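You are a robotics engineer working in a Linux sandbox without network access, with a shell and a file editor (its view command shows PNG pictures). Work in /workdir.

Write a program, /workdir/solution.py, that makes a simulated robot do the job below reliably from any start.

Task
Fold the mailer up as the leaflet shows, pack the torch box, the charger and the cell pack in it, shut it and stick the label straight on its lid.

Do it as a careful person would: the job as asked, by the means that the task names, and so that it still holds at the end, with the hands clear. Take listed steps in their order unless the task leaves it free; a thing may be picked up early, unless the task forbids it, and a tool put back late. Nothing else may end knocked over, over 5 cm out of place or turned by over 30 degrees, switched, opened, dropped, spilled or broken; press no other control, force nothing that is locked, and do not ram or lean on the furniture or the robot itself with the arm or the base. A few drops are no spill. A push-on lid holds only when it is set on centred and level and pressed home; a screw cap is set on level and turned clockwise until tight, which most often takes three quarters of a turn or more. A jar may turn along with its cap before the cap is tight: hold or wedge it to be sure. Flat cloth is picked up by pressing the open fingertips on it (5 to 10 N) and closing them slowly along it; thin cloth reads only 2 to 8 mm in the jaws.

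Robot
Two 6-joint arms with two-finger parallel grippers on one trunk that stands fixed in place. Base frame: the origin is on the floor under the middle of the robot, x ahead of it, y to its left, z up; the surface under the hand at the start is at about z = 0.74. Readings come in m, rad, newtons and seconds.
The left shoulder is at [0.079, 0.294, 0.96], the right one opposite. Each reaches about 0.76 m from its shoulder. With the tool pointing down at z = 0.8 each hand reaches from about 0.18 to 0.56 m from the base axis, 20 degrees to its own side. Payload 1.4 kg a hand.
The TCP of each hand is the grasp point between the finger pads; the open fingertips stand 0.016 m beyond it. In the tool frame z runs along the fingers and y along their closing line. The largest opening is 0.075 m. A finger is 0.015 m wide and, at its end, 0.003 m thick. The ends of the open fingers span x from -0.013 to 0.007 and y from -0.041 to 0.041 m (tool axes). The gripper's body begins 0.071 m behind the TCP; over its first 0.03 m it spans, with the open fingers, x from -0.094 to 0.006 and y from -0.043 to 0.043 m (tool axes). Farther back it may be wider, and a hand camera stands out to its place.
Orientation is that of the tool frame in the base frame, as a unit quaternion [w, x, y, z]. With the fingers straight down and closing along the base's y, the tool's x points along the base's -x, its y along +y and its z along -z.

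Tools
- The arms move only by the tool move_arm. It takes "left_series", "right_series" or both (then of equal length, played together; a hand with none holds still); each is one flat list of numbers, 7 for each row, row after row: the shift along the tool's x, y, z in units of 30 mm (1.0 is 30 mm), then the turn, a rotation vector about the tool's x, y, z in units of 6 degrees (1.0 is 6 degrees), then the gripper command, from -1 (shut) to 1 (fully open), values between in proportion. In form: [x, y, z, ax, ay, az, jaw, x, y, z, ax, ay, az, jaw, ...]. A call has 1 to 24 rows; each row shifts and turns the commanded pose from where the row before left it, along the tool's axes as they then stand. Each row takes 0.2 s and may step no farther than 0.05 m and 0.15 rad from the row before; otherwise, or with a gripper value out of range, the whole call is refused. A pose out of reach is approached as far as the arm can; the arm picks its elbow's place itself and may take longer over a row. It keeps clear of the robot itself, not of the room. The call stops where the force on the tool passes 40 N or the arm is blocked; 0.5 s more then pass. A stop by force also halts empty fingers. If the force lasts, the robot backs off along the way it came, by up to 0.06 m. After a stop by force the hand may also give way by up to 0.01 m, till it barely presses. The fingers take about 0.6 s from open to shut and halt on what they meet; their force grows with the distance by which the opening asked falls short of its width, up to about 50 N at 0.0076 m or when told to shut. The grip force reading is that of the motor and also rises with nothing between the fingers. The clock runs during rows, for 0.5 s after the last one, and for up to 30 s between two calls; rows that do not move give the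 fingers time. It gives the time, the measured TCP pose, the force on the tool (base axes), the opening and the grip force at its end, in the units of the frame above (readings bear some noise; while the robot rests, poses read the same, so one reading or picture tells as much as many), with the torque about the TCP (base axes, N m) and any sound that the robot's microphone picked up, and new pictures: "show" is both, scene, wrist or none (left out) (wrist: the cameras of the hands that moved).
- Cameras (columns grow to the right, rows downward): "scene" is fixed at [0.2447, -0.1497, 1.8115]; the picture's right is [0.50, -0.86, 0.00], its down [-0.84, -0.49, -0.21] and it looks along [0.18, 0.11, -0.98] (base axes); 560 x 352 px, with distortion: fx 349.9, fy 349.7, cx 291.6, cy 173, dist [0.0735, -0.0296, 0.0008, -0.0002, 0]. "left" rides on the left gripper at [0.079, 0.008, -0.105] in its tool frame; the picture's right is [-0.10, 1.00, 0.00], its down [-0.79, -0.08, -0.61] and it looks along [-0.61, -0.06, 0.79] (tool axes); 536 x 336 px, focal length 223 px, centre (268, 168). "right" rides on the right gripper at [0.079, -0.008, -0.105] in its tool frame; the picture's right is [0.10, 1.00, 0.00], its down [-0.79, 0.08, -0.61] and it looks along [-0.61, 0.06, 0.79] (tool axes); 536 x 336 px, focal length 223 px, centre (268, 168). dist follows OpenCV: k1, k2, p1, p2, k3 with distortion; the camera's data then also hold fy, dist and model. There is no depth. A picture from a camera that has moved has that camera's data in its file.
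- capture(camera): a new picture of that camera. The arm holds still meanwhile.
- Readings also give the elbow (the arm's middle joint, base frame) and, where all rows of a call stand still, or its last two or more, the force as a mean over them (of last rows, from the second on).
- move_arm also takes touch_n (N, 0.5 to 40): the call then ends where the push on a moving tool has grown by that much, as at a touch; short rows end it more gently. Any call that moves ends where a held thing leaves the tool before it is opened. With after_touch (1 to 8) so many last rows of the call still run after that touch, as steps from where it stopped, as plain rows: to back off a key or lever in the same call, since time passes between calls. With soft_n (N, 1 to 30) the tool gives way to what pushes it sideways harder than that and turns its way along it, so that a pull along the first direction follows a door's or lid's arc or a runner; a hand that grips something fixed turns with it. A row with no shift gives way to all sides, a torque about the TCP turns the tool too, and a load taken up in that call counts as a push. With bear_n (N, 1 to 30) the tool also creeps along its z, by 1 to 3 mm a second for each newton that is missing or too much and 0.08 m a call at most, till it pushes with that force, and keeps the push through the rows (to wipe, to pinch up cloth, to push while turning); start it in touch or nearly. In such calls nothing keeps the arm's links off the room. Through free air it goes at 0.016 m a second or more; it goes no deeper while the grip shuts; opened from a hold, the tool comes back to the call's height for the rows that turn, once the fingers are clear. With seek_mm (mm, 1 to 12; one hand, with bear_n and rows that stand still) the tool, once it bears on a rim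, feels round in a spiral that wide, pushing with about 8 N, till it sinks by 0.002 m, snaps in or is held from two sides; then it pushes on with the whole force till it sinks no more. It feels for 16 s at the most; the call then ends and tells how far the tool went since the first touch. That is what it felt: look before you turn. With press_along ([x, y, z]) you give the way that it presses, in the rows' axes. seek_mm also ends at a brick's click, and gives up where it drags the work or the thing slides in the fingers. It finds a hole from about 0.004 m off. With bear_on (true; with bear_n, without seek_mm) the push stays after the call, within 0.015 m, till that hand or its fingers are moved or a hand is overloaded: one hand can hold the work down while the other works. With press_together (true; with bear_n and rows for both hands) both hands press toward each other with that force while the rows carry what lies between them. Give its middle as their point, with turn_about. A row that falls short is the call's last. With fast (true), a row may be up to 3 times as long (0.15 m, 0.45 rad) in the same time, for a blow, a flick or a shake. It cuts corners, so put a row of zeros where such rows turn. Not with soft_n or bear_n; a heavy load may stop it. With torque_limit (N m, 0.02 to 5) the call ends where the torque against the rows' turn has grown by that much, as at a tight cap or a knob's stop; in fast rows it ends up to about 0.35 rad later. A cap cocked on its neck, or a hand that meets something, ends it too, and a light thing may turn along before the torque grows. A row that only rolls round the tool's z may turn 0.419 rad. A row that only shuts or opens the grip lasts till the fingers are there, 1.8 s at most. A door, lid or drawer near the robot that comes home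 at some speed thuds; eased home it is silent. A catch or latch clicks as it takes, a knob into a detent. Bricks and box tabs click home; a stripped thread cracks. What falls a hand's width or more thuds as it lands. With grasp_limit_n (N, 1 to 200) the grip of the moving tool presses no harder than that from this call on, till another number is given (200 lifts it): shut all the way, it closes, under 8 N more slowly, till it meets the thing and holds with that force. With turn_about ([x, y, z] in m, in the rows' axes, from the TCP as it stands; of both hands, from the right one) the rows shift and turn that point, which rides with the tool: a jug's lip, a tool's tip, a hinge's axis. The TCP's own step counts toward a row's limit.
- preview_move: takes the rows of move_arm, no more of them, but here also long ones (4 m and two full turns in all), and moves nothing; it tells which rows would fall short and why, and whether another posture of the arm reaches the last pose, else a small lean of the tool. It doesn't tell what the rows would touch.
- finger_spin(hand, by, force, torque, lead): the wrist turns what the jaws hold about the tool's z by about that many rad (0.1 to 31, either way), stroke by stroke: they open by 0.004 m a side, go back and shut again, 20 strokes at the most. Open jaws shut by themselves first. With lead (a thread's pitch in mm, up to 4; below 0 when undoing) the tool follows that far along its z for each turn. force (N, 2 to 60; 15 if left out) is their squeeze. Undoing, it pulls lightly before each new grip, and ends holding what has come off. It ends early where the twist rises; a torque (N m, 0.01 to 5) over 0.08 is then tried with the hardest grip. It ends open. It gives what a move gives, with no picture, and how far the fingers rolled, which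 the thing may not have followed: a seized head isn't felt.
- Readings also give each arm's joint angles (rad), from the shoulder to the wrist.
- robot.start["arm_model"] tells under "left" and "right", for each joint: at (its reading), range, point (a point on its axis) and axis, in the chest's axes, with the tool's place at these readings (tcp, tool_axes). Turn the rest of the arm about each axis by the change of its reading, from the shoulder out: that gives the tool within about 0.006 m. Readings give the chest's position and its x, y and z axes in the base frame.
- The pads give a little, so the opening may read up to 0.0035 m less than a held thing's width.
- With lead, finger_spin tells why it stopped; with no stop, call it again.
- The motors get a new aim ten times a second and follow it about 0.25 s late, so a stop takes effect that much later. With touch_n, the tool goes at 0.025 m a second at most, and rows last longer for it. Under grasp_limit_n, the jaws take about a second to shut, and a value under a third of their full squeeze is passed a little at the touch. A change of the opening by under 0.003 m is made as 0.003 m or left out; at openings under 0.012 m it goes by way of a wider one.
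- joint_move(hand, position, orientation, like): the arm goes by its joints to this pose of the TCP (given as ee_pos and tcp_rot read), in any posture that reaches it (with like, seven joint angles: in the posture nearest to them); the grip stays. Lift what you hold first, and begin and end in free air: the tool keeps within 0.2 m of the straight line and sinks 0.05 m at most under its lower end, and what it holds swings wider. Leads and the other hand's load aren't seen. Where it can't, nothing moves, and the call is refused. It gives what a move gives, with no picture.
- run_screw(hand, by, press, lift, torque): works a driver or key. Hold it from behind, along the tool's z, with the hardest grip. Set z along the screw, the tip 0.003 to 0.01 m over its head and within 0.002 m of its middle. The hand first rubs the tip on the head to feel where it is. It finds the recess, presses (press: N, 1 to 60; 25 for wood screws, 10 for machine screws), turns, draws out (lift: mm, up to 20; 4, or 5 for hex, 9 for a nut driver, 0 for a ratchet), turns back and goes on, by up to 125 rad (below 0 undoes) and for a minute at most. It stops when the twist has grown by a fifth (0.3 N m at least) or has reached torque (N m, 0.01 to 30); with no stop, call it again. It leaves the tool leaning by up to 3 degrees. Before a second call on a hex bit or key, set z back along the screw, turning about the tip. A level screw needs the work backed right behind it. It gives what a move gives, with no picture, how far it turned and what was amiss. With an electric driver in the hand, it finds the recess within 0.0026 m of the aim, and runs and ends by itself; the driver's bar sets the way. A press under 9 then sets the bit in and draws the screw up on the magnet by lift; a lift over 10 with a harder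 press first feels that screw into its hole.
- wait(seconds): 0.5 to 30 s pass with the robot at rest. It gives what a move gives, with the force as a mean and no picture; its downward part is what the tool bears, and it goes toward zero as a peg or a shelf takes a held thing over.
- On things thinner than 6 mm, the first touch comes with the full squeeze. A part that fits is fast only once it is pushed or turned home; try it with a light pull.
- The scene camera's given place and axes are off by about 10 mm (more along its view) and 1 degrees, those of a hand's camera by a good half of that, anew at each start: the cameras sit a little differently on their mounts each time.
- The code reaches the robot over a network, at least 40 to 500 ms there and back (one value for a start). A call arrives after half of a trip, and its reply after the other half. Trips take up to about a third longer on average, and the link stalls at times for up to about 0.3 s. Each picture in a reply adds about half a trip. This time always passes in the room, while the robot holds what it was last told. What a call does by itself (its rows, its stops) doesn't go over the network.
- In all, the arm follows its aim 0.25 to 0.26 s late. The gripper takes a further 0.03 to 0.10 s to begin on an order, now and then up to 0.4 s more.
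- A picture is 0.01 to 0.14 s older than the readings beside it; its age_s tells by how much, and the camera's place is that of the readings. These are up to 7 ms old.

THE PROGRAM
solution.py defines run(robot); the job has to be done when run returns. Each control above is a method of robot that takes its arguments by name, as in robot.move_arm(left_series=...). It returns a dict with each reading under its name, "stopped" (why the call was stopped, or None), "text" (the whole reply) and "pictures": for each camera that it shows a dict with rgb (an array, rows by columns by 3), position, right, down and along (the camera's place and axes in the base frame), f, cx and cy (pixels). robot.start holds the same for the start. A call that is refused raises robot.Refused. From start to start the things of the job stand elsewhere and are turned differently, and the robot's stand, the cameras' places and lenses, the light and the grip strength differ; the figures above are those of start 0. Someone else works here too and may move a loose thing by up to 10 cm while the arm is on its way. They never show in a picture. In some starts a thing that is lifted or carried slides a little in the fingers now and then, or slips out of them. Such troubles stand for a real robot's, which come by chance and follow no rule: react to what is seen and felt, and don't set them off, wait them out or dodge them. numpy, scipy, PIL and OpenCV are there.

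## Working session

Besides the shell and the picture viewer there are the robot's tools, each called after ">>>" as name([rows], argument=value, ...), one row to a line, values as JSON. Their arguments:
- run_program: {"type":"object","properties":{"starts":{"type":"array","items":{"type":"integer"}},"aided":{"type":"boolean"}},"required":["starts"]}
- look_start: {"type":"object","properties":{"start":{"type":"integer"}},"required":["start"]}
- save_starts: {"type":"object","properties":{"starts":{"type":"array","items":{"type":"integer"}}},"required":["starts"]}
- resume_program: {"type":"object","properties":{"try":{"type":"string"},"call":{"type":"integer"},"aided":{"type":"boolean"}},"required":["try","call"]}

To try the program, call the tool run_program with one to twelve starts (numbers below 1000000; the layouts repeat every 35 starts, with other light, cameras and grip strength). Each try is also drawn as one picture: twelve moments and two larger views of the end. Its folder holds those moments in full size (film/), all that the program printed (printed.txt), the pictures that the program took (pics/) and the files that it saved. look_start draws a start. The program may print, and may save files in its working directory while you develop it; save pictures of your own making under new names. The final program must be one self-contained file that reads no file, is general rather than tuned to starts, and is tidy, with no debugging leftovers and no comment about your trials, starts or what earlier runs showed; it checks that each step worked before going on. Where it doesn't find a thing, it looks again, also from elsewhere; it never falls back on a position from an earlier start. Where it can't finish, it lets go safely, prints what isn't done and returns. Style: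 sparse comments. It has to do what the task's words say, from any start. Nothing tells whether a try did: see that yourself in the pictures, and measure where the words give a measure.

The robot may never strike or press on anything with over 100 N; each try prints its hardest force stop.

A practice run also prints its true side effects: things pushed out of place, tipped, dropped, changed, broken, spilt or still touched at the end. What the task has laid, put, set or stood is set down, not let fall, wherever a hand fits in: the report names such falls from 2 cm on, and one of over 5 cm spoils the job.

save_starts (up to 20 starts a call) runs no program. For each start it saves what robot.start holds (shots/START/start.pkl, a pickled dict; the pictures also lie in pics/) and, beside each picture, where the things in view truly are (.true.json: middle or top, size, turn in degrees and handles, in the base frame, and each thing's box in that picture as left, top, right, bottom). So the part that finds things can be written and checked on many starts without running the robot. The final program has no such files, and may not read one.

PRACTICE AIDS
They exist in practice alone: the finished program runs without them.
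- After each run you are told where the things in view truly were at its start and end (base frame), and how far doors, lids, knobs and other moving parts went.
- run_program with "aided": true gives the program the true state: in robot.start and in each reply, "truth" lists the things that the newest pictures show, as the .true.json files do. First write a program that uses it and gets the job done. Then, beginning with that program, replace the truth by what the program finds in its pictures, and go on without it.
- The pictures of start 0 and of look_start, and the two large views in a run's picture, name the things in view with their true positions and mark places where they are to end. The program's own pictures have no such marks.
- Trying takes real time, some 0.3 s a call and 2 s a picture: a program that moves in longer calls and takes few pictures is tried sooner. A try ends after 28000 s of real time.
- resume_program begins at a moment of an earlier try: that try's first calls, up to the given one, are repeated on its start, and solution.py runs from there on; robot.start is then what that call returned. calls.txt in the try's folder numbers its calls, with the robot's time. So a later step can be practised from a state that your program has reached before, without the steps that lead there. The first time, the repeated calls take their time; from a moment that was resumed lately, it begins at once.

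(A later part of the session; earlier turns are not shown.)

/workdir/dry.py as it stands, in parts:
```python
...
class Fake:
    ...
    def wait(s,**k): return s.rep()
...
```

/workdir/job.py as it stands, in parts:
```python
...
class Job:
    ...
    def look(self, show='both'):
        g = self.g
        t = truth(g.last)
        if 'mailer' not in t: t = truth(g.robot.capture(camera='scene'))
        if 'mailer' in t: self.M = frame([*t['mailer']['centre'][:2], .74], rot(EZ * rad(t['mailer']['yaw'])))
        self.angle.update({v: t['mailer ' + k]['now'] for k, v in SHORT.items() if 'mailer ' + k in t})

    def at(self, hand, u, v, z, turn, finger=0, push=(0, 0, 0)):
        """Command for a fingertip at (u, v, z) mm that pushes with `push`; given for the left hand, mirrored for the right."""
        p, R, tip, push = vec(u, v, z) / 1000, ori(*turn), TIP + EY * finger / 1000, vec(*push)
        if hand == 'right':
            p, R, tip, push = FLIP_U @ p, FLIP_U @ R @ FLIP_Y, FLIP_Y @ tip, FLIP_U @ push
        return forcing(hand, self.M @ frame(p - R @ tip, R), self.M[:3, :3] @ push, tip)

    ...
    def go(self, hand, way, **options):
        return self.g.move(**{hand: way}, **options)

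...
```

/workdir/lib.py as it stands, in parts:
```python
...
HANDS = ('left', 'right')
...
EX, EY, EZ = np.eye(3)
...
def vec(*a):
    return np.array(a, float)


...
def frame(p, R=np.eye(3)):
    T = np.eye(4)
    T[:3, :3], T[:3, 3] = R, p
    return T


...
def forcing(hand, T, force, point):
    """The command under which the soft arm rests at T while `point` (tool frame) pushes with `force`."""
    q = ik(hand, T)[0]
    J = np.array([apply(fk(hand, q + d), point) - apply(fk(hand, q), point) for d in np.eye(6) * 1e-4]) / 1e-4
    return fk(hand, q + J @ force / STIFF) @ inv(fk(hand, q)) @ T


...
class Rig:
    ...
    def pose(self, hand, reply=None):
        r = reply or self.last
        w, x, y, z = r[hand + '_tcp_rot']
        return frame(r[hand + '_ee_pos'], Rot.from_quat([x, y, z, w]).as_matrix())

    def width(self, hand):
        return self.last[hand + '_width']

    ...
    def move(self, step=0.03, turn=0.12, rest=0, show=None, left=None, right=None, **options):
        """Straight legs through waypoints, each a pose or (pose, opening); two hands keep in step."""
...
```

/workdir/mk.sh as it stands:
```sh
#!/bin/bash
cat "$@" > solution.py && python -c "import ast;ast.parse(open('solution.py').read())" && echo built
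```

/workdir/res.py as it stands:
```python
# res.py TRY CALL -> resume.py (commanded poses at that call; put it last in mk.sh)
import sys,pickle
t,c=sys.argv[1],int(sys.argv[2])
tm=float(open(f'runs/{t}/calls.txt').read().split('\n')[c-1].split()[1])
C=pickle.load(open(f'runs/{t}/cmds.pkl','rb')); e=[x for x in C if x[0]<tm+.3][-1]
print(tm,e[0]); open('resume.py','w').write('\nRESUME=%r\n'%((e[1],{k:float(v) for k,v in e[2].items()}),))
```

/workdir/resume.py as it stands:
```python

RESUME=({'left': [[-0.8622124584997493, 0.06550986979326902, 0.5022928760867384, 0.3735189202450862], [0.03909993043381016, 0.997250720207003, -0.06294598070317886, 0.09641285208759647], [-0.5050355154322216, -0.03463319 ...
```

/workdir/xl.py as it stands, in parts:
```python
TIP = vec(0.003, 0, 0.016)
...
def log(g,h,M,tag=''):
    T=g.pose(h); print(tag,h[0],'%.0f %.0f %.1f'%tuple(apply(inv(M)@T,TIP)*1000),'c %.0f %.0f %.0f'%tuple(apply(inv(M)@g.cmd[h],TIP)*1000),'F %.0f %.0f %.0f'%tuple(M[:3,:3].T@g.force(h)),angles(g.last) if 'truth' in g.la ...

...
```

>>> resume_program(try="057_start1", call=137, aided=true)

```text
start 1: the program ran to its end; ended at 380 s after 8 calls; force stops 0; side effects: none; picture: runs/058_start1/film.png
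truly, at the start (base frame, m): mailer middle [0.411, 0.055, 0.741], turned -83.0 degrees; torch box middle [0.312, 0.351, 0.753], turned 141.0 degrees; mailer inside top [0.415, 0.055, 0.743], turned -83.0 degrees; charger middle [0.607, 0.314, 0.751], turned 164.0 degrees; cell pack middle [0.317, -0.252, 0.752], turned -79.0 degrees; label middle [0.479, -0.366, 0.815], turned -77.0 degrees; mailer right front ear middle [0.334, -0.078, 0.741], turned to -0.0 degrees (shut 90.0, open 0.0); mailer right wall top middle [0.43, -0.109, 0.741], turned to 0.0 degrees (shut 90.0, open 0.0); mailer right inner wall middle [0.434, -0.143, 0.741], turned to 0.0 degrees (shut 90.0, open 0.0); mailer right outer wall middle [0.426, -0.075, 0.741], turned to 0.0 degrees (shut 90.0, open 0.0); mailer left front ear middle [0.306, 0.166, 0.741], turned to -0.0 degrees (shut 90.0, open 0.0); mailer front wall middle [0.319, 0.044, 0.741], turned to 0.0 degrees (shut 90.0, open 0.0); mailer left outer wall middle [0.396, 0.184, 0.741], turned to 0.0 degrees (shut 90.0, open 0.0); mailer left wall top middle [0.392, 0.218, 0.741], turned to 0.0 degrees (shut 90.0, open 0.0); mailer left inner wall middle [0.388, 0.252, 0.741], turned to 0.0 degrees (shut 90.0, open 0.0); mailer right back ear middle [0.517, -0.056, 0.741], turned to 0.0 degrees (shut 90.0, open 0.0)
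truly, at the end (base frame, m): mailer middle [0.399, 0.02, 0.741], turned -91.0 degrees; torch box middle [0.312, 0.351, 0.753], turned 141.0 degrees; mailer inside top [0.403, 0.02, 0.743], turned -91.0 degrees; charger middle [0.607, 0.314, 0.751], turned 164.0 degrees; label middle [0.482, -0.361, 0.815], turned -80.0 degrees; mailer left inner wall middle [0.402, 0.13, 0.809], turned to 73.9 degrees (shut 90.0, open 0.0); mailer left wall top middle [0.402, 0.158, 0.794], turned to 32.2 degrees (shut 90.0, open 0.0); mailer left front ear middle [0.348, 0.117, 0.782], turned to 89.2 degrees (shut 90.0, open 0.0); mailer left outer wall middle [0.402, 0.138, 0.766], turned to 51.7 degrees (shut 90.0, open 0.0); mailer left back ear middle [0.451, 0.116, 0.781], turned to 86.1 degrees (shut 90.0, open 0.0); mailer left lid wing middle [0.501, 0.128, 0.859], turned to 13.7 degrees (shut 90.0, open 0.0); mailer front wall middle [0.321, 0.022, 0.768], turned to 58.9 degrees (shut 90.0, open 0.0); mailer back wall middle [0.474, 0.018, 0.77], turned to 64.7 degrees (shut 90.0, open 0.0); mailer lid middle [0.504, 0.018, 0.856], turned to 9.3 degrees (shut 90.0, open 0.0); mailer right front ear middle [0.341, -0.083, 0.781], turned to 70.1 degrees (shut 90.0, open 0.0); mailer tuck flap middle [0.531, 0.017, 0.94], turned to -5.9 degrees (shut 90.0, open 0.0)
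truly, parts that move: mailer right front ear turns from 90 (shut) to 0 (open) degrees: -0 at the start, -0 to 70.1 on the way, 70.1 at the end; mailer right wall top turns from 90 (shut) to 0 (open) degrees: 0 at the start, 0 to 0.1 on the way, 0.1 at the end; mailer right inner wall turns from 90 (shut) to 0 (open) degrees: 0 at the start, 0 to 0 on the way, 0 at the end; mailer right outer wall turns from 90 (shut) to 0 (open) degrees: 0 at the start, 0 to 0.2 on the way, 0.1 at the end; mailer left front ear turns from 90 (shut) to 0 (open) degrees: -0 at the start, -0 to 107 on the way, 89.2 at the end; mailer front wall turns from 90 (shut) to 0 (open) degrees: 0 at the start, 0 to 91.9 on the way, 58.9 at the end; mailer left outer wall turns from 90 (shut) to 0 (open) degrees: 0 at the start, 0 to 90.9 on the way, 51.7 at the end; mailer left wall top turns from 90 (shut) to 0 (open) degrees: 0 at the start, 0 to 57.8 on the way, 32.2 at the end
pinch 0.0282 2 l -80 -7 26.6 c -95 -8 22 F 2 -1 2 Li=124 Lt=33 Lo=90 F=89 B=80 eLF=90 eRF=70 eLB=90 eRB=83 |392 18 742 y-93 t0
   ! stopped in row 3 (left hand): the held thing left the tool; the commanded pose is now the measured one
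pinch 0.0202 3 l -84 -5 26.3 c -84 -5 26 F 1 -0 1 Li=123 Lt=43 Lo=90 F=89 B=81 eLF=90 eRF=70 eLB=90 eRB=83 |393 18 742 y-93 t0
   ! stopped in row 3 (left hand): the held thing left the tool; the commanded pose is now the measured one
pinch 0.0136 7 l -86 -5 26.2 c -86 -5 26 F 0 0 -1 Li=124 Lt=49 Lo=90 F=89 eLF=90 eRF=70 eLB=90 eRB=83 wL=14 |393 17 742 y-93 t0
pinch 0.0086 39 l -90 -5 25.6 c -95 -8 22 F 2 1 3 Li=122 Lt=57 Lo=90 F=89 eLF=90 eRF=70 eLB=90 eRB=83 wL=14 |393 18 742 y-93 t0
pinch 0.0086 l -90 -5 25.6 c -95 -8 22 F 2 -1 -0 Li=122 Lt=58 Lo=90 F=89 eLF=90 eRF=70 eLB=90 eRB=83 wL=14 |394 19 742 y-93 t0
off l -95 -9 90.0 c -95 -8 92 F 2 3 -0 Li=75 Lt=32 Lo=55 F=88 eLF=89 eRF=70 eLB=86 eRB=83 |394 21 742 y-93 t1
free r 204 -55 188.2 c 205 -54 191 F -1 -0 -1 Li=74 Lt=32 Lo=52 F=59 B=65 lid=9 tuck=-6 eLF=89 eRF=70 eLB=86 wL=14 |399 20 741 y-91 t0
```

```bash
cd /workdir
cat > m2.py <<'E'

def run(robot):
    j=Job(robot); g=j.g; L,R=HANDS
    j.look()
    for lim,f in ((15,15),(15,30),(30,30)):
        j.go(L, (forcing(L,g.pose(L),-EZ*f,TIP), 0), step=0.01, rest=6, grasp_limit_n=lim, show='wrist'); log(g, L, j.M, 'drag %.4f %.0f' % (g.width(L),g.last['left_finger_force']))
    T=g.pose(L); j.go(L,(T,.016),rest=2); j.look()
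    up=lambda v,z,lean,f=0: j.at(L,-95,v,z,(90,lean,0),0,(0,0,-f))
    j.go(L,[(up(10,30,40),.016),up(30,20,50)],step=.01,show='both'); log(g,L,j.M,'tilt')
    for f in (5,12,20,30):
        j.go(L,up(30,10,50,f),step=.01,rest=2,show='wrist'); log(g,L,j.M,'palm %d'%f)
    T=g.pose(L)
    j.go(L, [(T, 0.04), T, T, frame(EZ * 0.07) @ T], step=0.02, show='both'); log(g, L, j.M, 'off')
E
python res.py 058_start1 141; ./mk.sh lib.py card.py xl.py job.py m2.py resume.py; python dry.py .393 .018 -93
```

```text
365.7 365.7
built
calls 10!! call 2 [] {'trunk': -0.029} {}
!! call 3 [] {'trunk': -0.035} {}
!! call 4 [] {'trunk': -0.035} {}
!! call 5 [] {'trunk': -0.03} {}
!! call 8 [] {'trunk': 0.001} {}
!! call 9 [] {'trunk': -0.04} {}
!! call 10 [] {'trunk': -0.04} {}
```

>>> resume_program(try="058_start1", call=141, aided=true)

```text
start 1: the program ran to its end; ended at 392 s after 10 calls; force stops 3, the hardest at 45 N; side effects: sp mailer front is still touched; sp mailer left inner is still touched; sp mailer left roll is still touched; picture: runs/059_start1/film.png
truly, at the start (base frame, m): mailer middle [0.411, 0.055, 0.741], turned -83.0 degrees; torch box middle [0.312, 0.351, 0.753], turned 141.0 degrees; mailer inside top [0.415, 0.055, 0.743], turned -83.0 degrees; charger middle [0.607, 0.314, 0.751], turned 164.0 degrees; cell pack middle [0.317, -0.252, 0.752], turned -79.0 degrees; label middle [0.479, -0.366, 0.815], turned -77.0 degrees; mailer right front ear middle [0.334, -0.078, 0.741], turned to -0.0 degrees (shut 90.0, open 0.0); mailer right wall top middle [0.43, -0.109, 0.741], turned to 0.0 degrees (shut 90.0, open 0.0); mailer right inner wall middle [0.434, -0.143, 0.741], turned to 0.0 degrees (shut 90.0, open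 0.0); mailer right outer wall middle [0.426, -0.075, 0.741], turned to 0.0 degrees (shut 90.0, open 0.0); mailer left front ear middle [0.306, 0.166, 0.741], turned to -0.0 degrees (shut 90.0, open 0.0); mailer front wall middle [0.319, 0.044, 0.741], turned to 0.0 degrees (shut 90.0, open 0.0); mailer left outer wall middle [0.396, 0.184, 0.741], turned to 0.0 degrees (shut 90.0, open 0.0); mailer left wall top middle [0.392, 0.218, 0.741], turned to 0.0 degrees (shut 90.0, open 0.0); mailer left inner wall middle [0.388, 0.252, 0.741], turned to 0.0 degrees (shut 90.0, open 0.0); mailer right back ear middle [0.517, -0.056, 0.741], turned to 0.0 degrees (shut 90.0, open 0.0)
truly, at the end (base frame, m): mailer middle [0.405, 0.015, 0.742], turned -93.0 degrees; torch box middle [0.312, 0.351, 0.753], turned 141.0 degrees; charger middle [0.607, 0.314, 0.751], turned 164.0 degrees; cell pack middle [0.316, -0.254, 0.752], turned -82.0 degrees; label middle [0.482, -0.361, 0.815], turned -80.0 degrees; mailer left front ear middle [0.375, 0.112, 0.774], turned to 89.4 degrees (shut 90.0, open 0.0); mailer left outer wall middle [0.411, 0.114, 0.773], turned to 88.9 degrees (shut 90.0, open 0.0); mailer left inner wall middle [0.41, 0.096, 0.781], turned to 106.5 degrees (shut 90.0, open 0.0); mailer right front ear middle [0.361, -0.087, 0.775], turned to 70.0 degrees (shut 90.0, open 0.0); mailer left back ear middle [0.449, 0.108, 0.775], turned to 89.3 degrees (shut 90.0, open 0.0); mailer front wall middle [0.341, 0.019, 0.773], turned to 85.6 degrees (shut 90.0, open 0.0); mailer right outer wall middle [0.397, -0.115, 0.743], turned to 0.0 degrees (shut 90.0, open 0.0); mailer right back ear middle [0.438, -0.086, 0.776], turned to 82.7 degrees (shut 90.0, open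 0.0); mailer right wall top middle [0.395, -0.15, 0.743], turned to 0.1 degrees (shut 90.0, open 0.0); mailer back wall middle [0.471, 0.011, 0.773], turned to 82.0 degrees (shut 90.0, open 0.0); mailer left lid wing middle [0.475, 0.121, 0.865], turned to 13.7 degrees (shut 90.0, open 0.0)
truly, parts that move: mailer right front ear turns from 90 (shut) to 0 (open) degrees: -0 at the start, -0 to 70.1 on the way, 70 at the end; mailer right wall top turns from 90 (shut) to 0 (open) degrees: 0 at the start, 0 to 0.1 on the way, 0.1 at the end; mailer right inner wall turns from 90 (shut) to 0 (open) degrees: 0 at the start, 0 to 0 on the way, 0 at the end; mailer right outer wall turns from 90 (shut) to 0 (open) degrees: 0 at the start, 0 to 0.1 on the way, 0 at the end; mailer left front ear turns from 90 (shut) to 0 (open) degrees: -0 at the start, -0 to 90 on the way, 89.4 at the end; mailer front wall turns from 90 (shut) to 0 (open) degrees: 0 at the start, 0 to 89.4 on the way, 85.6 at the end; mailer left outer wall turns from 90 (shut) to 0 (open) degrees: 0 at the start, 0 to 90.5 on the way, 88.9 at the end; mailer left wall top turns from 90 (shut) to 0 (open) degrees: 0 at the start, 0 to 60.7 on the way, 56.9 at the end
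drag 0.0088 17 l -88 -12 22.3 c -120 -69 -15 F 1 0 12 Li=120 Lt=60 Lo=90 F=89 eLF=90 eRF=70 eLB=90 eRB=83 wL=14 |393 18 742 y-93 t0
   ! left hand : row 6 (row 6: the arm would meet the robot's body; short by 0.007 m and 0.017 rad)
drag 0.0088 18 l -89 -16 19.1 c -89 -16 19 F 2 2 19 Li=119 Lt=60 Lo=90 F=89 eLF=90 eRF=70 eLB=90 eRB=83 wL=14 |393 18 742 y-93 t0
   ! left hand : row 1 (row 1: the arm would meet the robot's body; short by 0.01 m and 0.035 rad)
drag 0.0086 30 l -89 -16 19.0 c -89 -16 19 F 2 1 20 Li=119 Lt=61 Lo=90 F=89 eLF=90 eRF=70 eLB=90 eRB=83 wL=14 |393 19 742 y-93 t0
tilt l -92 -12 8.0 c -95 30 20 F 2 -7 29 Li=118 Lo=90 F=88 B=82 eLF=90 eRF=70 eLB=90 eRB=83 wL=14 |393 21 742 y-92 t0
   ! stopped in row 4 (left hand): the force on the tool passed its limit at 40 N (the readings are from after the stop); the commanded pose is now the measured one
palm 5 l -84 -3 18.9 c -84 -3 19 F 0 -1 2 Li=117 Lt=57 Lo=90 F=87 B=82 eLF=90 eRF=70 eLB=90 eRB=83 |395 20 742 y-93 t0
   ! stopped in row 8 (left hand): the force on the tool passed its limit at 40 N (the readings are from after the stop); the commanded pose is now the measured one
palm 12 l -80 8 18.9 c -80 8 19 F -1 -0 0 Li=116 Lt=57 Lo=90 F=86 B=82 eLF=90 eRF=70 eLB=90 eRB=83 |405 15 742 y-94 t0
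   ! stopped in row 13 (left hand): the force on the tool passed its limit at 45 N (the readings are from after the stop); the commanded pose is now the measured one
palm 20 l -78 10 19.6 c -78 10 20 F -1 -1 2 Li=117 Lo=90 F=86 B=82 eLF=90 eRF=70 eLB=90 eRB=83 wL=14 |407 13 742 y-94 t0
   ! left hand : row 14 (row 14: the arm would meet the robot's body; short by 0.004 m and 0.017 rad)
palm 30 l -82 -3 8.2 c -82 -3 8 F 1 3 24 Li=118 Lo=90 F=86 B=82 eLF=90 eRF=70 eLB=90 eRB=83 wL=14 |405 15 742 y-93 t0
   ! left hand : row 4 (row 4: the arm would meet the robot's body; short by 0.018 m and 0.0 rad)
off l -76 -4 6.8 c -76 -4 7 F 4 1 24 Li=107 Lo=89 F=86 B=82 eLF=89 eRF=70 eLB=89 eRB=83 wL=14 |405 15 742 y-93 t0
```

```bash
cd /workdir
cat > m2.py <<'E'

def run(robot):
    j=Job(robot); g=j.g; L,R=HANDS
    j.look()
    g.move(left=frame(EX*.06)@g.cmd[L],right=frame(EX*.06)@g.cmd[R],step=.015,show='both'); log(g,L,j.M,'out'); j.look()
    T=g.pose(L); j.go(L,(T,.014),rest=2)
    palm=vec(.003,0,-.071)
    up=lambda v,z,lean,f=0: forcing(L,j.at(L,-95,v,z,(90,lean,0)),-EZ*f,palm)
    j.go(L,[(up(10,30,40),.014),up(35,28,52)],step=.01,show='both'); log(g,L,j.M,'tilt')
    for f in (0,6,12,20,30):
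        j.go(L,up(35,12,52,f),step=.01,rest=2,show='wrist'); log(g,L,j.M,'palm %d'%f)
    j.go(L,(g.cmd[L],0),rest=6,grasp_limit_n=30,show='wrist'); log(g,L,j.M,'pinch %.4f'%g.width(L))
    T=up(35,20,52)
    j.go(L, [(g.cmd[L],.02),T,(T, 0.04), T, frame(EZ * 0.07) @ T], step=0.02, show='both'); log(g, L, j.M, 'off')
E
python res.py 058_start1 141; ./mk.sh lib.py card.py xl.py job.py m2.py resume.py; python dry.py .453 .018 -93
```

```text
365.7 365.7
built
calls 10
```

>>> resume_program(try="058_start1", call=141, aided=true)

```text
start 1: the program ran to its end; ended at 392 s after 10 calls; force stops 0; side effects: sp mailer front is still touched; sp mailer right front ear is still touched; sp mailer left inner is still touched; picture: runs/060_start1/film.png
truly, at the start (base frame, m): mailer middle [0.411, 0.055, 0.741], turned -83.0 degrees; torch box middle [0.312, 0.351, 0.753], turned 141.0 degrees; mailer inside top [0.415, 0.055, 0.743], turned -83.0 degrees; charger middle [0.607, 0.314, 0.751], turned 164.0 degrees; cell pack middle [0.317, -0.252, 0.752], turned -79.0 degrees; label middle [0.479, -0.366, 0.815], turned -77.0 degrees; mailer right front ear middle [0.334, -0.078, 0.741], turned to -0.0 degrees (shut 90.0, open 0.0); mailer right wall top middle [0.43, -0.109, 0.741], turned to 0.0 degrees (shut 90.0, open 0.0); mailer right inner wall middle [0.434, -0.143, 0.741], turned to 0.0 degrees (shut 90.0, open 0.0); mailer right outer wall middle [0.426, -0.075, 0.741], turned to 0.0 degrees (shut 90.0, open 0.0); mailer left front ear middle [0.306, 0.166, 0.741], turned to -0.0 degrees (shut 90.0, open 0.0); mailer front wall middle [0.319, 0.044, 0.741], turned to 0.0 degrees (shut 90.0, open 0.0); mailer left outer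 wall middle [0.396, 0.184, 0.741], turned to 0.0 degrees (shut 90.0, open 0.0); mailer left wall top middle [0.392, 0.218, 0.741], turned to 0.0 degrees (shut 90.0, open 0.0); mailer left inner wall middle [0.388, 0.252, 0.741], turned to 0.0 degrees (shut 90.0, open 0.0); mailer right back ear middle [0.517, -0.056, 0.741], turned to 0.0 degrees (shut 90.0, open 0.0)
truly, at the end (base frame, m): mailer middle [0.463, 0.02, 0.743], turned -94.0 degrees; charger middle [0.607, 0.314, 0.751], turned 164.0 degrees; cell pack middle [0.316, -0.254, 0.752], turned -82.0 degrees; label middle [0.482, -0.361, 0.815], turned -80.0 degrees; mailer left inner wall middle [0.471, 0.108, 0.81], turned to 70.0 degrees (shut 90.0, open 0.0); mailer left wall top middle [0.473, 0.14, 0.806], turned to 38.3 degrees (shut 90.0, open 0.0); mailer right front ear middle [0.418, -0.083, 0.777], turned to 66.0 degrees (shut 90.0, open 0.0); mailer left outer wall middle [0.472, 0.129, 0.773], turned to 68.8 degrees (shut 90.0, open 0.0); mailer left back ear middle [0.513, 0.115, 0.778], turned to 82.9 degrees (shut 90.0, open 0.0); mailer left front ear middle [0.434, 0.117, 0.777], turned to 89.2 degrees (shut 90.0, open 0.0); mailer front wall middle [0.4, 0.024, 0.777], turned to 85.2 degrees (shut 90.0, open 0.0); mailer left lid wing middle [0.551, 0.124, 0.863], turned to 13.7 degrees (shut 90.0, open 0.0); mailer right outer wall middle [0.454, -0.11, 0.744], turned to 0.1 degrees (shut 90.0, open 0.0); mailer right back ear middle [0.5, -0.081, 0.778], turned to 82.8 degrees (shut 90.0, open 0.0); mailer right wall top middle [0.452, -0.145, 0.744], turned to 0.1 degrees (shut 90.0, open 0.0); mailer back wall middle [0.533, 0.015, 0.772], turned to 75.9 degrees (shut 90.0, open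 0.0)
truly, parts that move: mailer right front ear turns from 90 (shut) to 0 (open) degrees: -0 at the start, -0 to 70.1 on the way, 66 at the end; mailer right wall top turns from 90 (shut) to 0 (open) degrees: 0 at the start, 0 to 0.1 on the way, 0.1 at the end; mailer right inner wall turns from 90 (shut) to 0 (open) degrees: 0 at the start, 0 to 0 on the way, 0 at the end; mailer right outer wall turns from 90 (shut) to 0 (open) degrees: 0 at the start, 0 to 0.1 on the way, 0.1 at the end; mailer left front ear turns from 90 (shut) to 0 (open) degrees: -0 at the start, -0 to 91.3 on the way, 89.2 at the end; mailer front wall turns from 90 (shut) to 0 (open) degrees: 0 at the start, 0 to 89.4 on the way, 85.2 at the end; mailer left outer wall turns from 90 (shut) to 0 (open) degrees: 0 at the start, 0 to 90.5 on the way, 68.8 at the end; mailer left wall top turns from 90 (shut) to 0 (open) degrees: 0 at the start, 0 to 71 on the way, 38.3 at the end
out l -95 52 26.3 c -98 50 22 F 1 -2 -0 Li=121 Lt=58 Lo=90 F=89 eLF=90 eRF=70 eLB=90 eRB=83 wL=14 |452 20 743 y-93 t1
tilt l -86 34 32.0 c -95 35 28 F 0 -1 1 Li=122 Lt=54 Lo=90 F=86 B=82 eLF=90 eRF=70 eLB=90 eRB=83 wL=14 |463 16 743 y-95 t1
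palm 0 l -82 43 32.7 c -95 35 12 F -1 -5 8 Li=119 Lt=56 Lo=90 F=86 B=82 eLF=90 eRF=70 eLB=90 eRB=83 wL=14 |469 12 743 y-96 t1
palm 6 l -81 42 31.0 c -105 12 -14 F -0 -5 14 Li=113 Lt=62 Lo=90 F=86 B=83 eLF=90 eRF=70 eLB=90 eRB=83 wL=14 |469 12 744 y-96 t1
palm 12 l -80 41 28.8 c -116 -13 -38 F 1 -2 16 Li=107 Lt=68 Lo=90 F=86 B=83 eLF=90 eRF=70 eLB=90 eRB=83 wL=14 |469 12 744 y-96 t1
palm 20 l -80 38 23.3 c -132 -49 -65 F -1 -4 25 Li=105 Lt=70 Lo=90 F=86 B=83 eLF=90 eRF=70 eLB=90 eRB=83 wL=14 |469 12 744 y-96 t1
palm 30 l -81 33 16.8 c -153 -96 -91 F 1 -2 32 Li=104 Lt=71 Lo=90 F=86 B=83 eLF=90 eRF=70 eLB=90 eRB=83 wL=14 |469 12 744 y-96 t1
pinch 0.0119 l -80 33 16.6 c -153 -96 -91 F -1 -4 34 Li=107 Lt=69 Lo=90 F=86 B=83 eLF=91 eRF=70 eLB=91 eRB=83 wL=14 |470 12 744 y-96 t1
off l -92 34 86.3 c -95 35 90 F 0 1 -1 Li=70 Lt=38 Lo=69 F=85 B=76 eLF=89 eRF=66 eLB=83 eRB=83 wL=14 |463 20 743 y-94 t2
```

```bash
cd /workdir; P=runs/060_start1/pics; python mont.py v/m.png 1 3 $(ls $P/*_left.png | tail -8 | sed -n '1p;2p;6p'); tail -4 runs/060_start1/calls.txt
cat > m2.py <<'E'

def run(robot):
    j=Job(robot); g=j.g; L,R=HANDS
    j.look()
    for i in range(4):
        g.last=robot.wait(seconds=10); log(g,L,j.M,'wait'); print([l for l in g.last['text'].split('\n') if 'sound' in l or 'click' in l])
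    j.go(L,(g.cmd[L],0),rest=6,grasp_limit_n=45,show='wrist'); log(g,L,j.M,'pinch %.4f'%g.width(L))
    T=j.at(L,-95,35,30,(90,52,0))
    j.go(L, [(g.cmd[L],.02),T,(T, 0.04), T, frame(EZ * 0.07) @ T], step=0.02, show='both'); log(g, L, j.M, 'off')
E
python res.py 060_start1 149; ./mk.sh lib.py card.py xl.py job.py m2.py resume.py
```

```text
148 382.0 s move_arm
149 384.6 s move_arm
150 387.3 s move_arm
151 391.9 s move_arm
384.6 384.6
built
```

View /workdir/v/m.png

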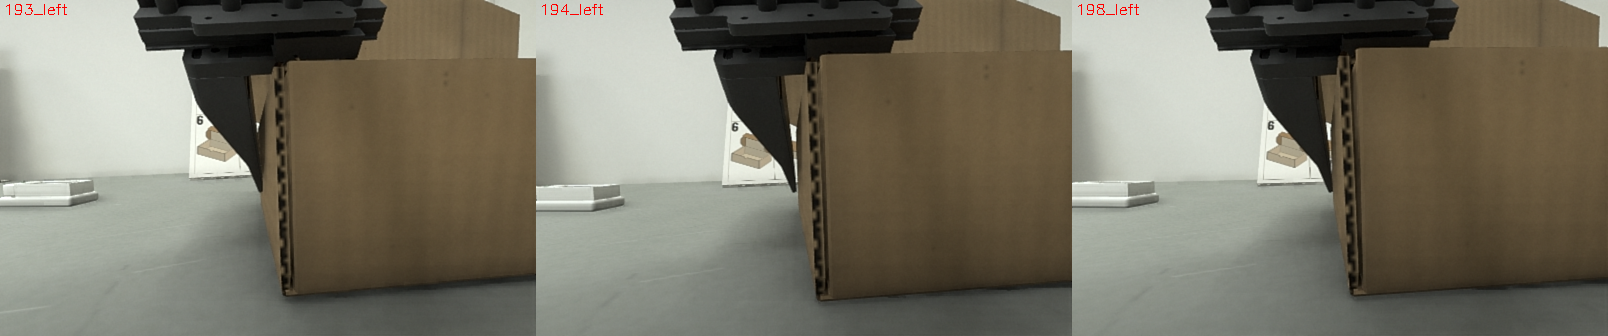

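>>> resume_program(try="060_start1", call=149, aided=true)

```text
start 1: the program ran to its end; ended at 436 s after 6 calls; force stops 0; side effects: sp mailer front is still touched; sp mailer right front ear is still touched; picture: runs/061_start1/film.png
truly, at the start (base frame, m): mailer middle [0.411, 0.055, 0.741], turned -83.0 degrees; torch box middle [0.312, 0.351, 0.753], turned 141.0 degrees; mailer inside top [0.415, 0.055, 0.743], turned -83.0 degrees; charger middle [0.607, 0.314, 0.751], turned 164.0 degrees; cell pack middle [0.317, -0.252, 0.752], turned -79.0 degrees; label middle [0.479, -0.366, 0.815], turned -77.0 degrees; mailer right front ear middle [0.334, -0.078, 0.741], turned to -0.0 degrees (shut 90.0, open 0.0); mailer right wall top middle [0.43, -0.109, 0.741], turned to 0.0 degrees (shut 90.0, open 0.0); mailer right inner wall middle [0.434, -0.143, 0.741], turned to 0.0 degrees (shut 90.0, open 0.0); mailer right outer wall middle [0.426, -0.075, 0.741], turned to 0.0 degrees (shut 90.0, open 0.0); mailer left front ear middle [0.306, 0.166, 0.741], turned to -0.0 degrees (shut 90.0, open 0.0); mailer front wall middle [0.319, 0.044, 0.741], turned to 0.0 degrees (shut 90.0, open 0.0); mailer left outer wall middle [0.396, 0.184, 0.741], turned to 0.0 degrees (shut 90.0, open 0.0); mailer left wall top middle [0.392, 0.218, 0.741], turned to 0.0 degrees (shut 90.0, open 0.0); mailer left inner wall middle [0.388, 0.252, 0.741], turned to 0.0 degrees (shut 90.0, open 0.0); mailer right back ear middle [0.517, -0.056, 0.741], turned to 0.0 degrees (shut 90.0, open 0.0)
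truly, at the end (base frame, m): mailer middle [0.466, 0.018, 0.743], turned -95.0 degrees; torch box middle [0.312, 0.351, 0.753], turned 141.0 degrees; mailer inside top [0.47, 0.018, 0.745], turned -95.0 degrees; charger middle [0.607, 0.314, 0.751], turned 164.0 degrees; cell pack middle [0.316, -0.254, 0.752], turned -82.0 degrees; label middle [0.482, -0.361, 0.815], turned -80.0 degrees; mailer left inner wall middle [0.477, 0.126, 0.81], turned to 69.5 degrees (shut 90.0, open 0.0); mailer right front ear middle [0.42, -0.084, 0.777], turned to 66.9 degrees (shut 90.0, open 0.0); mailer left back ear middle [0.524, 0.111, 0.781], turned to 84.9 degrees (shut 90.0, open 0.0); mailer left wall top middle [0.479, 0.155, 0.796], turned to 38.8 degrees (shut 90.0, open 0.0); mailer front wall middle [0.403, 0.023, 0.777], turned to 85.0 degrees (shut 90.0, open 0.0); mailer left lid wing middle [0.576, 0.12, 0.858], turned to 13.7 degrees (shut 90.0, open 0.0); mailer left outer wall middle [0.477, 0.136, 0.768], turned to 52.0 degrees (shut 90.0, open 0.0); mailer left front ear middle [0.438, 0.116, 0.777], turned to 89.2 degrees (shut 90.0, open 0.0); mailer right outer wall middle [0.456, -0.111, 0.744], turned to 0.1 degrees (shut 90.0, open 0.0); mailer right wall top middle [0.453, -0.146, 0.744], turned to 0.1 degrees (shut 90.0, open 0.0)
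truly, parts that move: mailer right front ear turns from 90 (shut) to 0 (open) degrees: -0 at the start, -0 to 70.1 on the way, 66.9 at the end; mailer right wall top turns from 90 (shut) to 0 (open) degrees: 0 at the start, 0 to 0.1 on the way, 0.1 at the end; mailer right inner wall turns from 90 (shut) to 0 (open) degrees: 0 at the start, 0 to 0 on the way, 0 at the end; mailer right outer wall turns from 90 (shut) to 0 (open) degrees: 0 at the start, 0 to 0.1 on the way, 0.1 at the end; mailer left front ear turns from 90 (shut) to 0 (open) degrees: -0 at the start, -0 to 90 on the way, 89.2 at the end; mailer front wall turns from 90 (shut) to 0 (open) degrees: 0 at the start, 0 to 89.4 on the way, 85 at the end; mailer left outer wall turns from 90 (shut) to 0 (open) degrees: 0 at the start, 0 to 90.5 on the way, 52 at the end; mailer left wall top turns from 90 (shut) to 0 (open) degrees: 0 at the start, 0 to 71.7 on the way, 38.8 at the end
wait l -89 11 16.7 c -154 -122 -91 F 1 -3 33 Li=103 Lt=71 Lo=90 F=86 eLF=90 eRF=70 eLB=90 eRB=83 wL=14 |470 12 744 y-96 t1
[]
wait l -89 11 16.7 c -154 -122 -91 F 1 -4 31 Li=103 Lt=71 Lo=90 F=86 eLF=90 eRF=70 eLB=90 eRB=83 wL=14 |470 12 744 y-96 t1
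[]
wait l -89 12 16.8 c -154 -122 -91 F -0 -2 32 Li=103 Lt=72 Lo=90 F=86 eLF=90 eRF=70 eLB=90 eRB=83 wL=14 |470 12 744 y-96 t1
[]
wait l -89 12 16.9 c -154 -122 -91 F 1 -3 32 Li=102 Lt=72 Lo=90 F=86 eLF=90 eRF=70 eLB=90 eRB=83 wL=14 |470 12 744 y-96 t1
[]
pinch 0.0110 l -89 12 16.7 c -154 -122 -91 F -1 -3 36 Li=108 Lt=69 Lo=90 F=86 eLF=90 eRF=69 eLB=91 eRB=83 wL=14 |471 12 744 y-96 t1
off l -94 35 94.6 c -95 35 100 F 0 -1 -1 Li=70 Lt=39 Lo=52 F=85 eLF=89 eRF=67 eLB=85 wL=14 |466 18 743 y-95 t2
```

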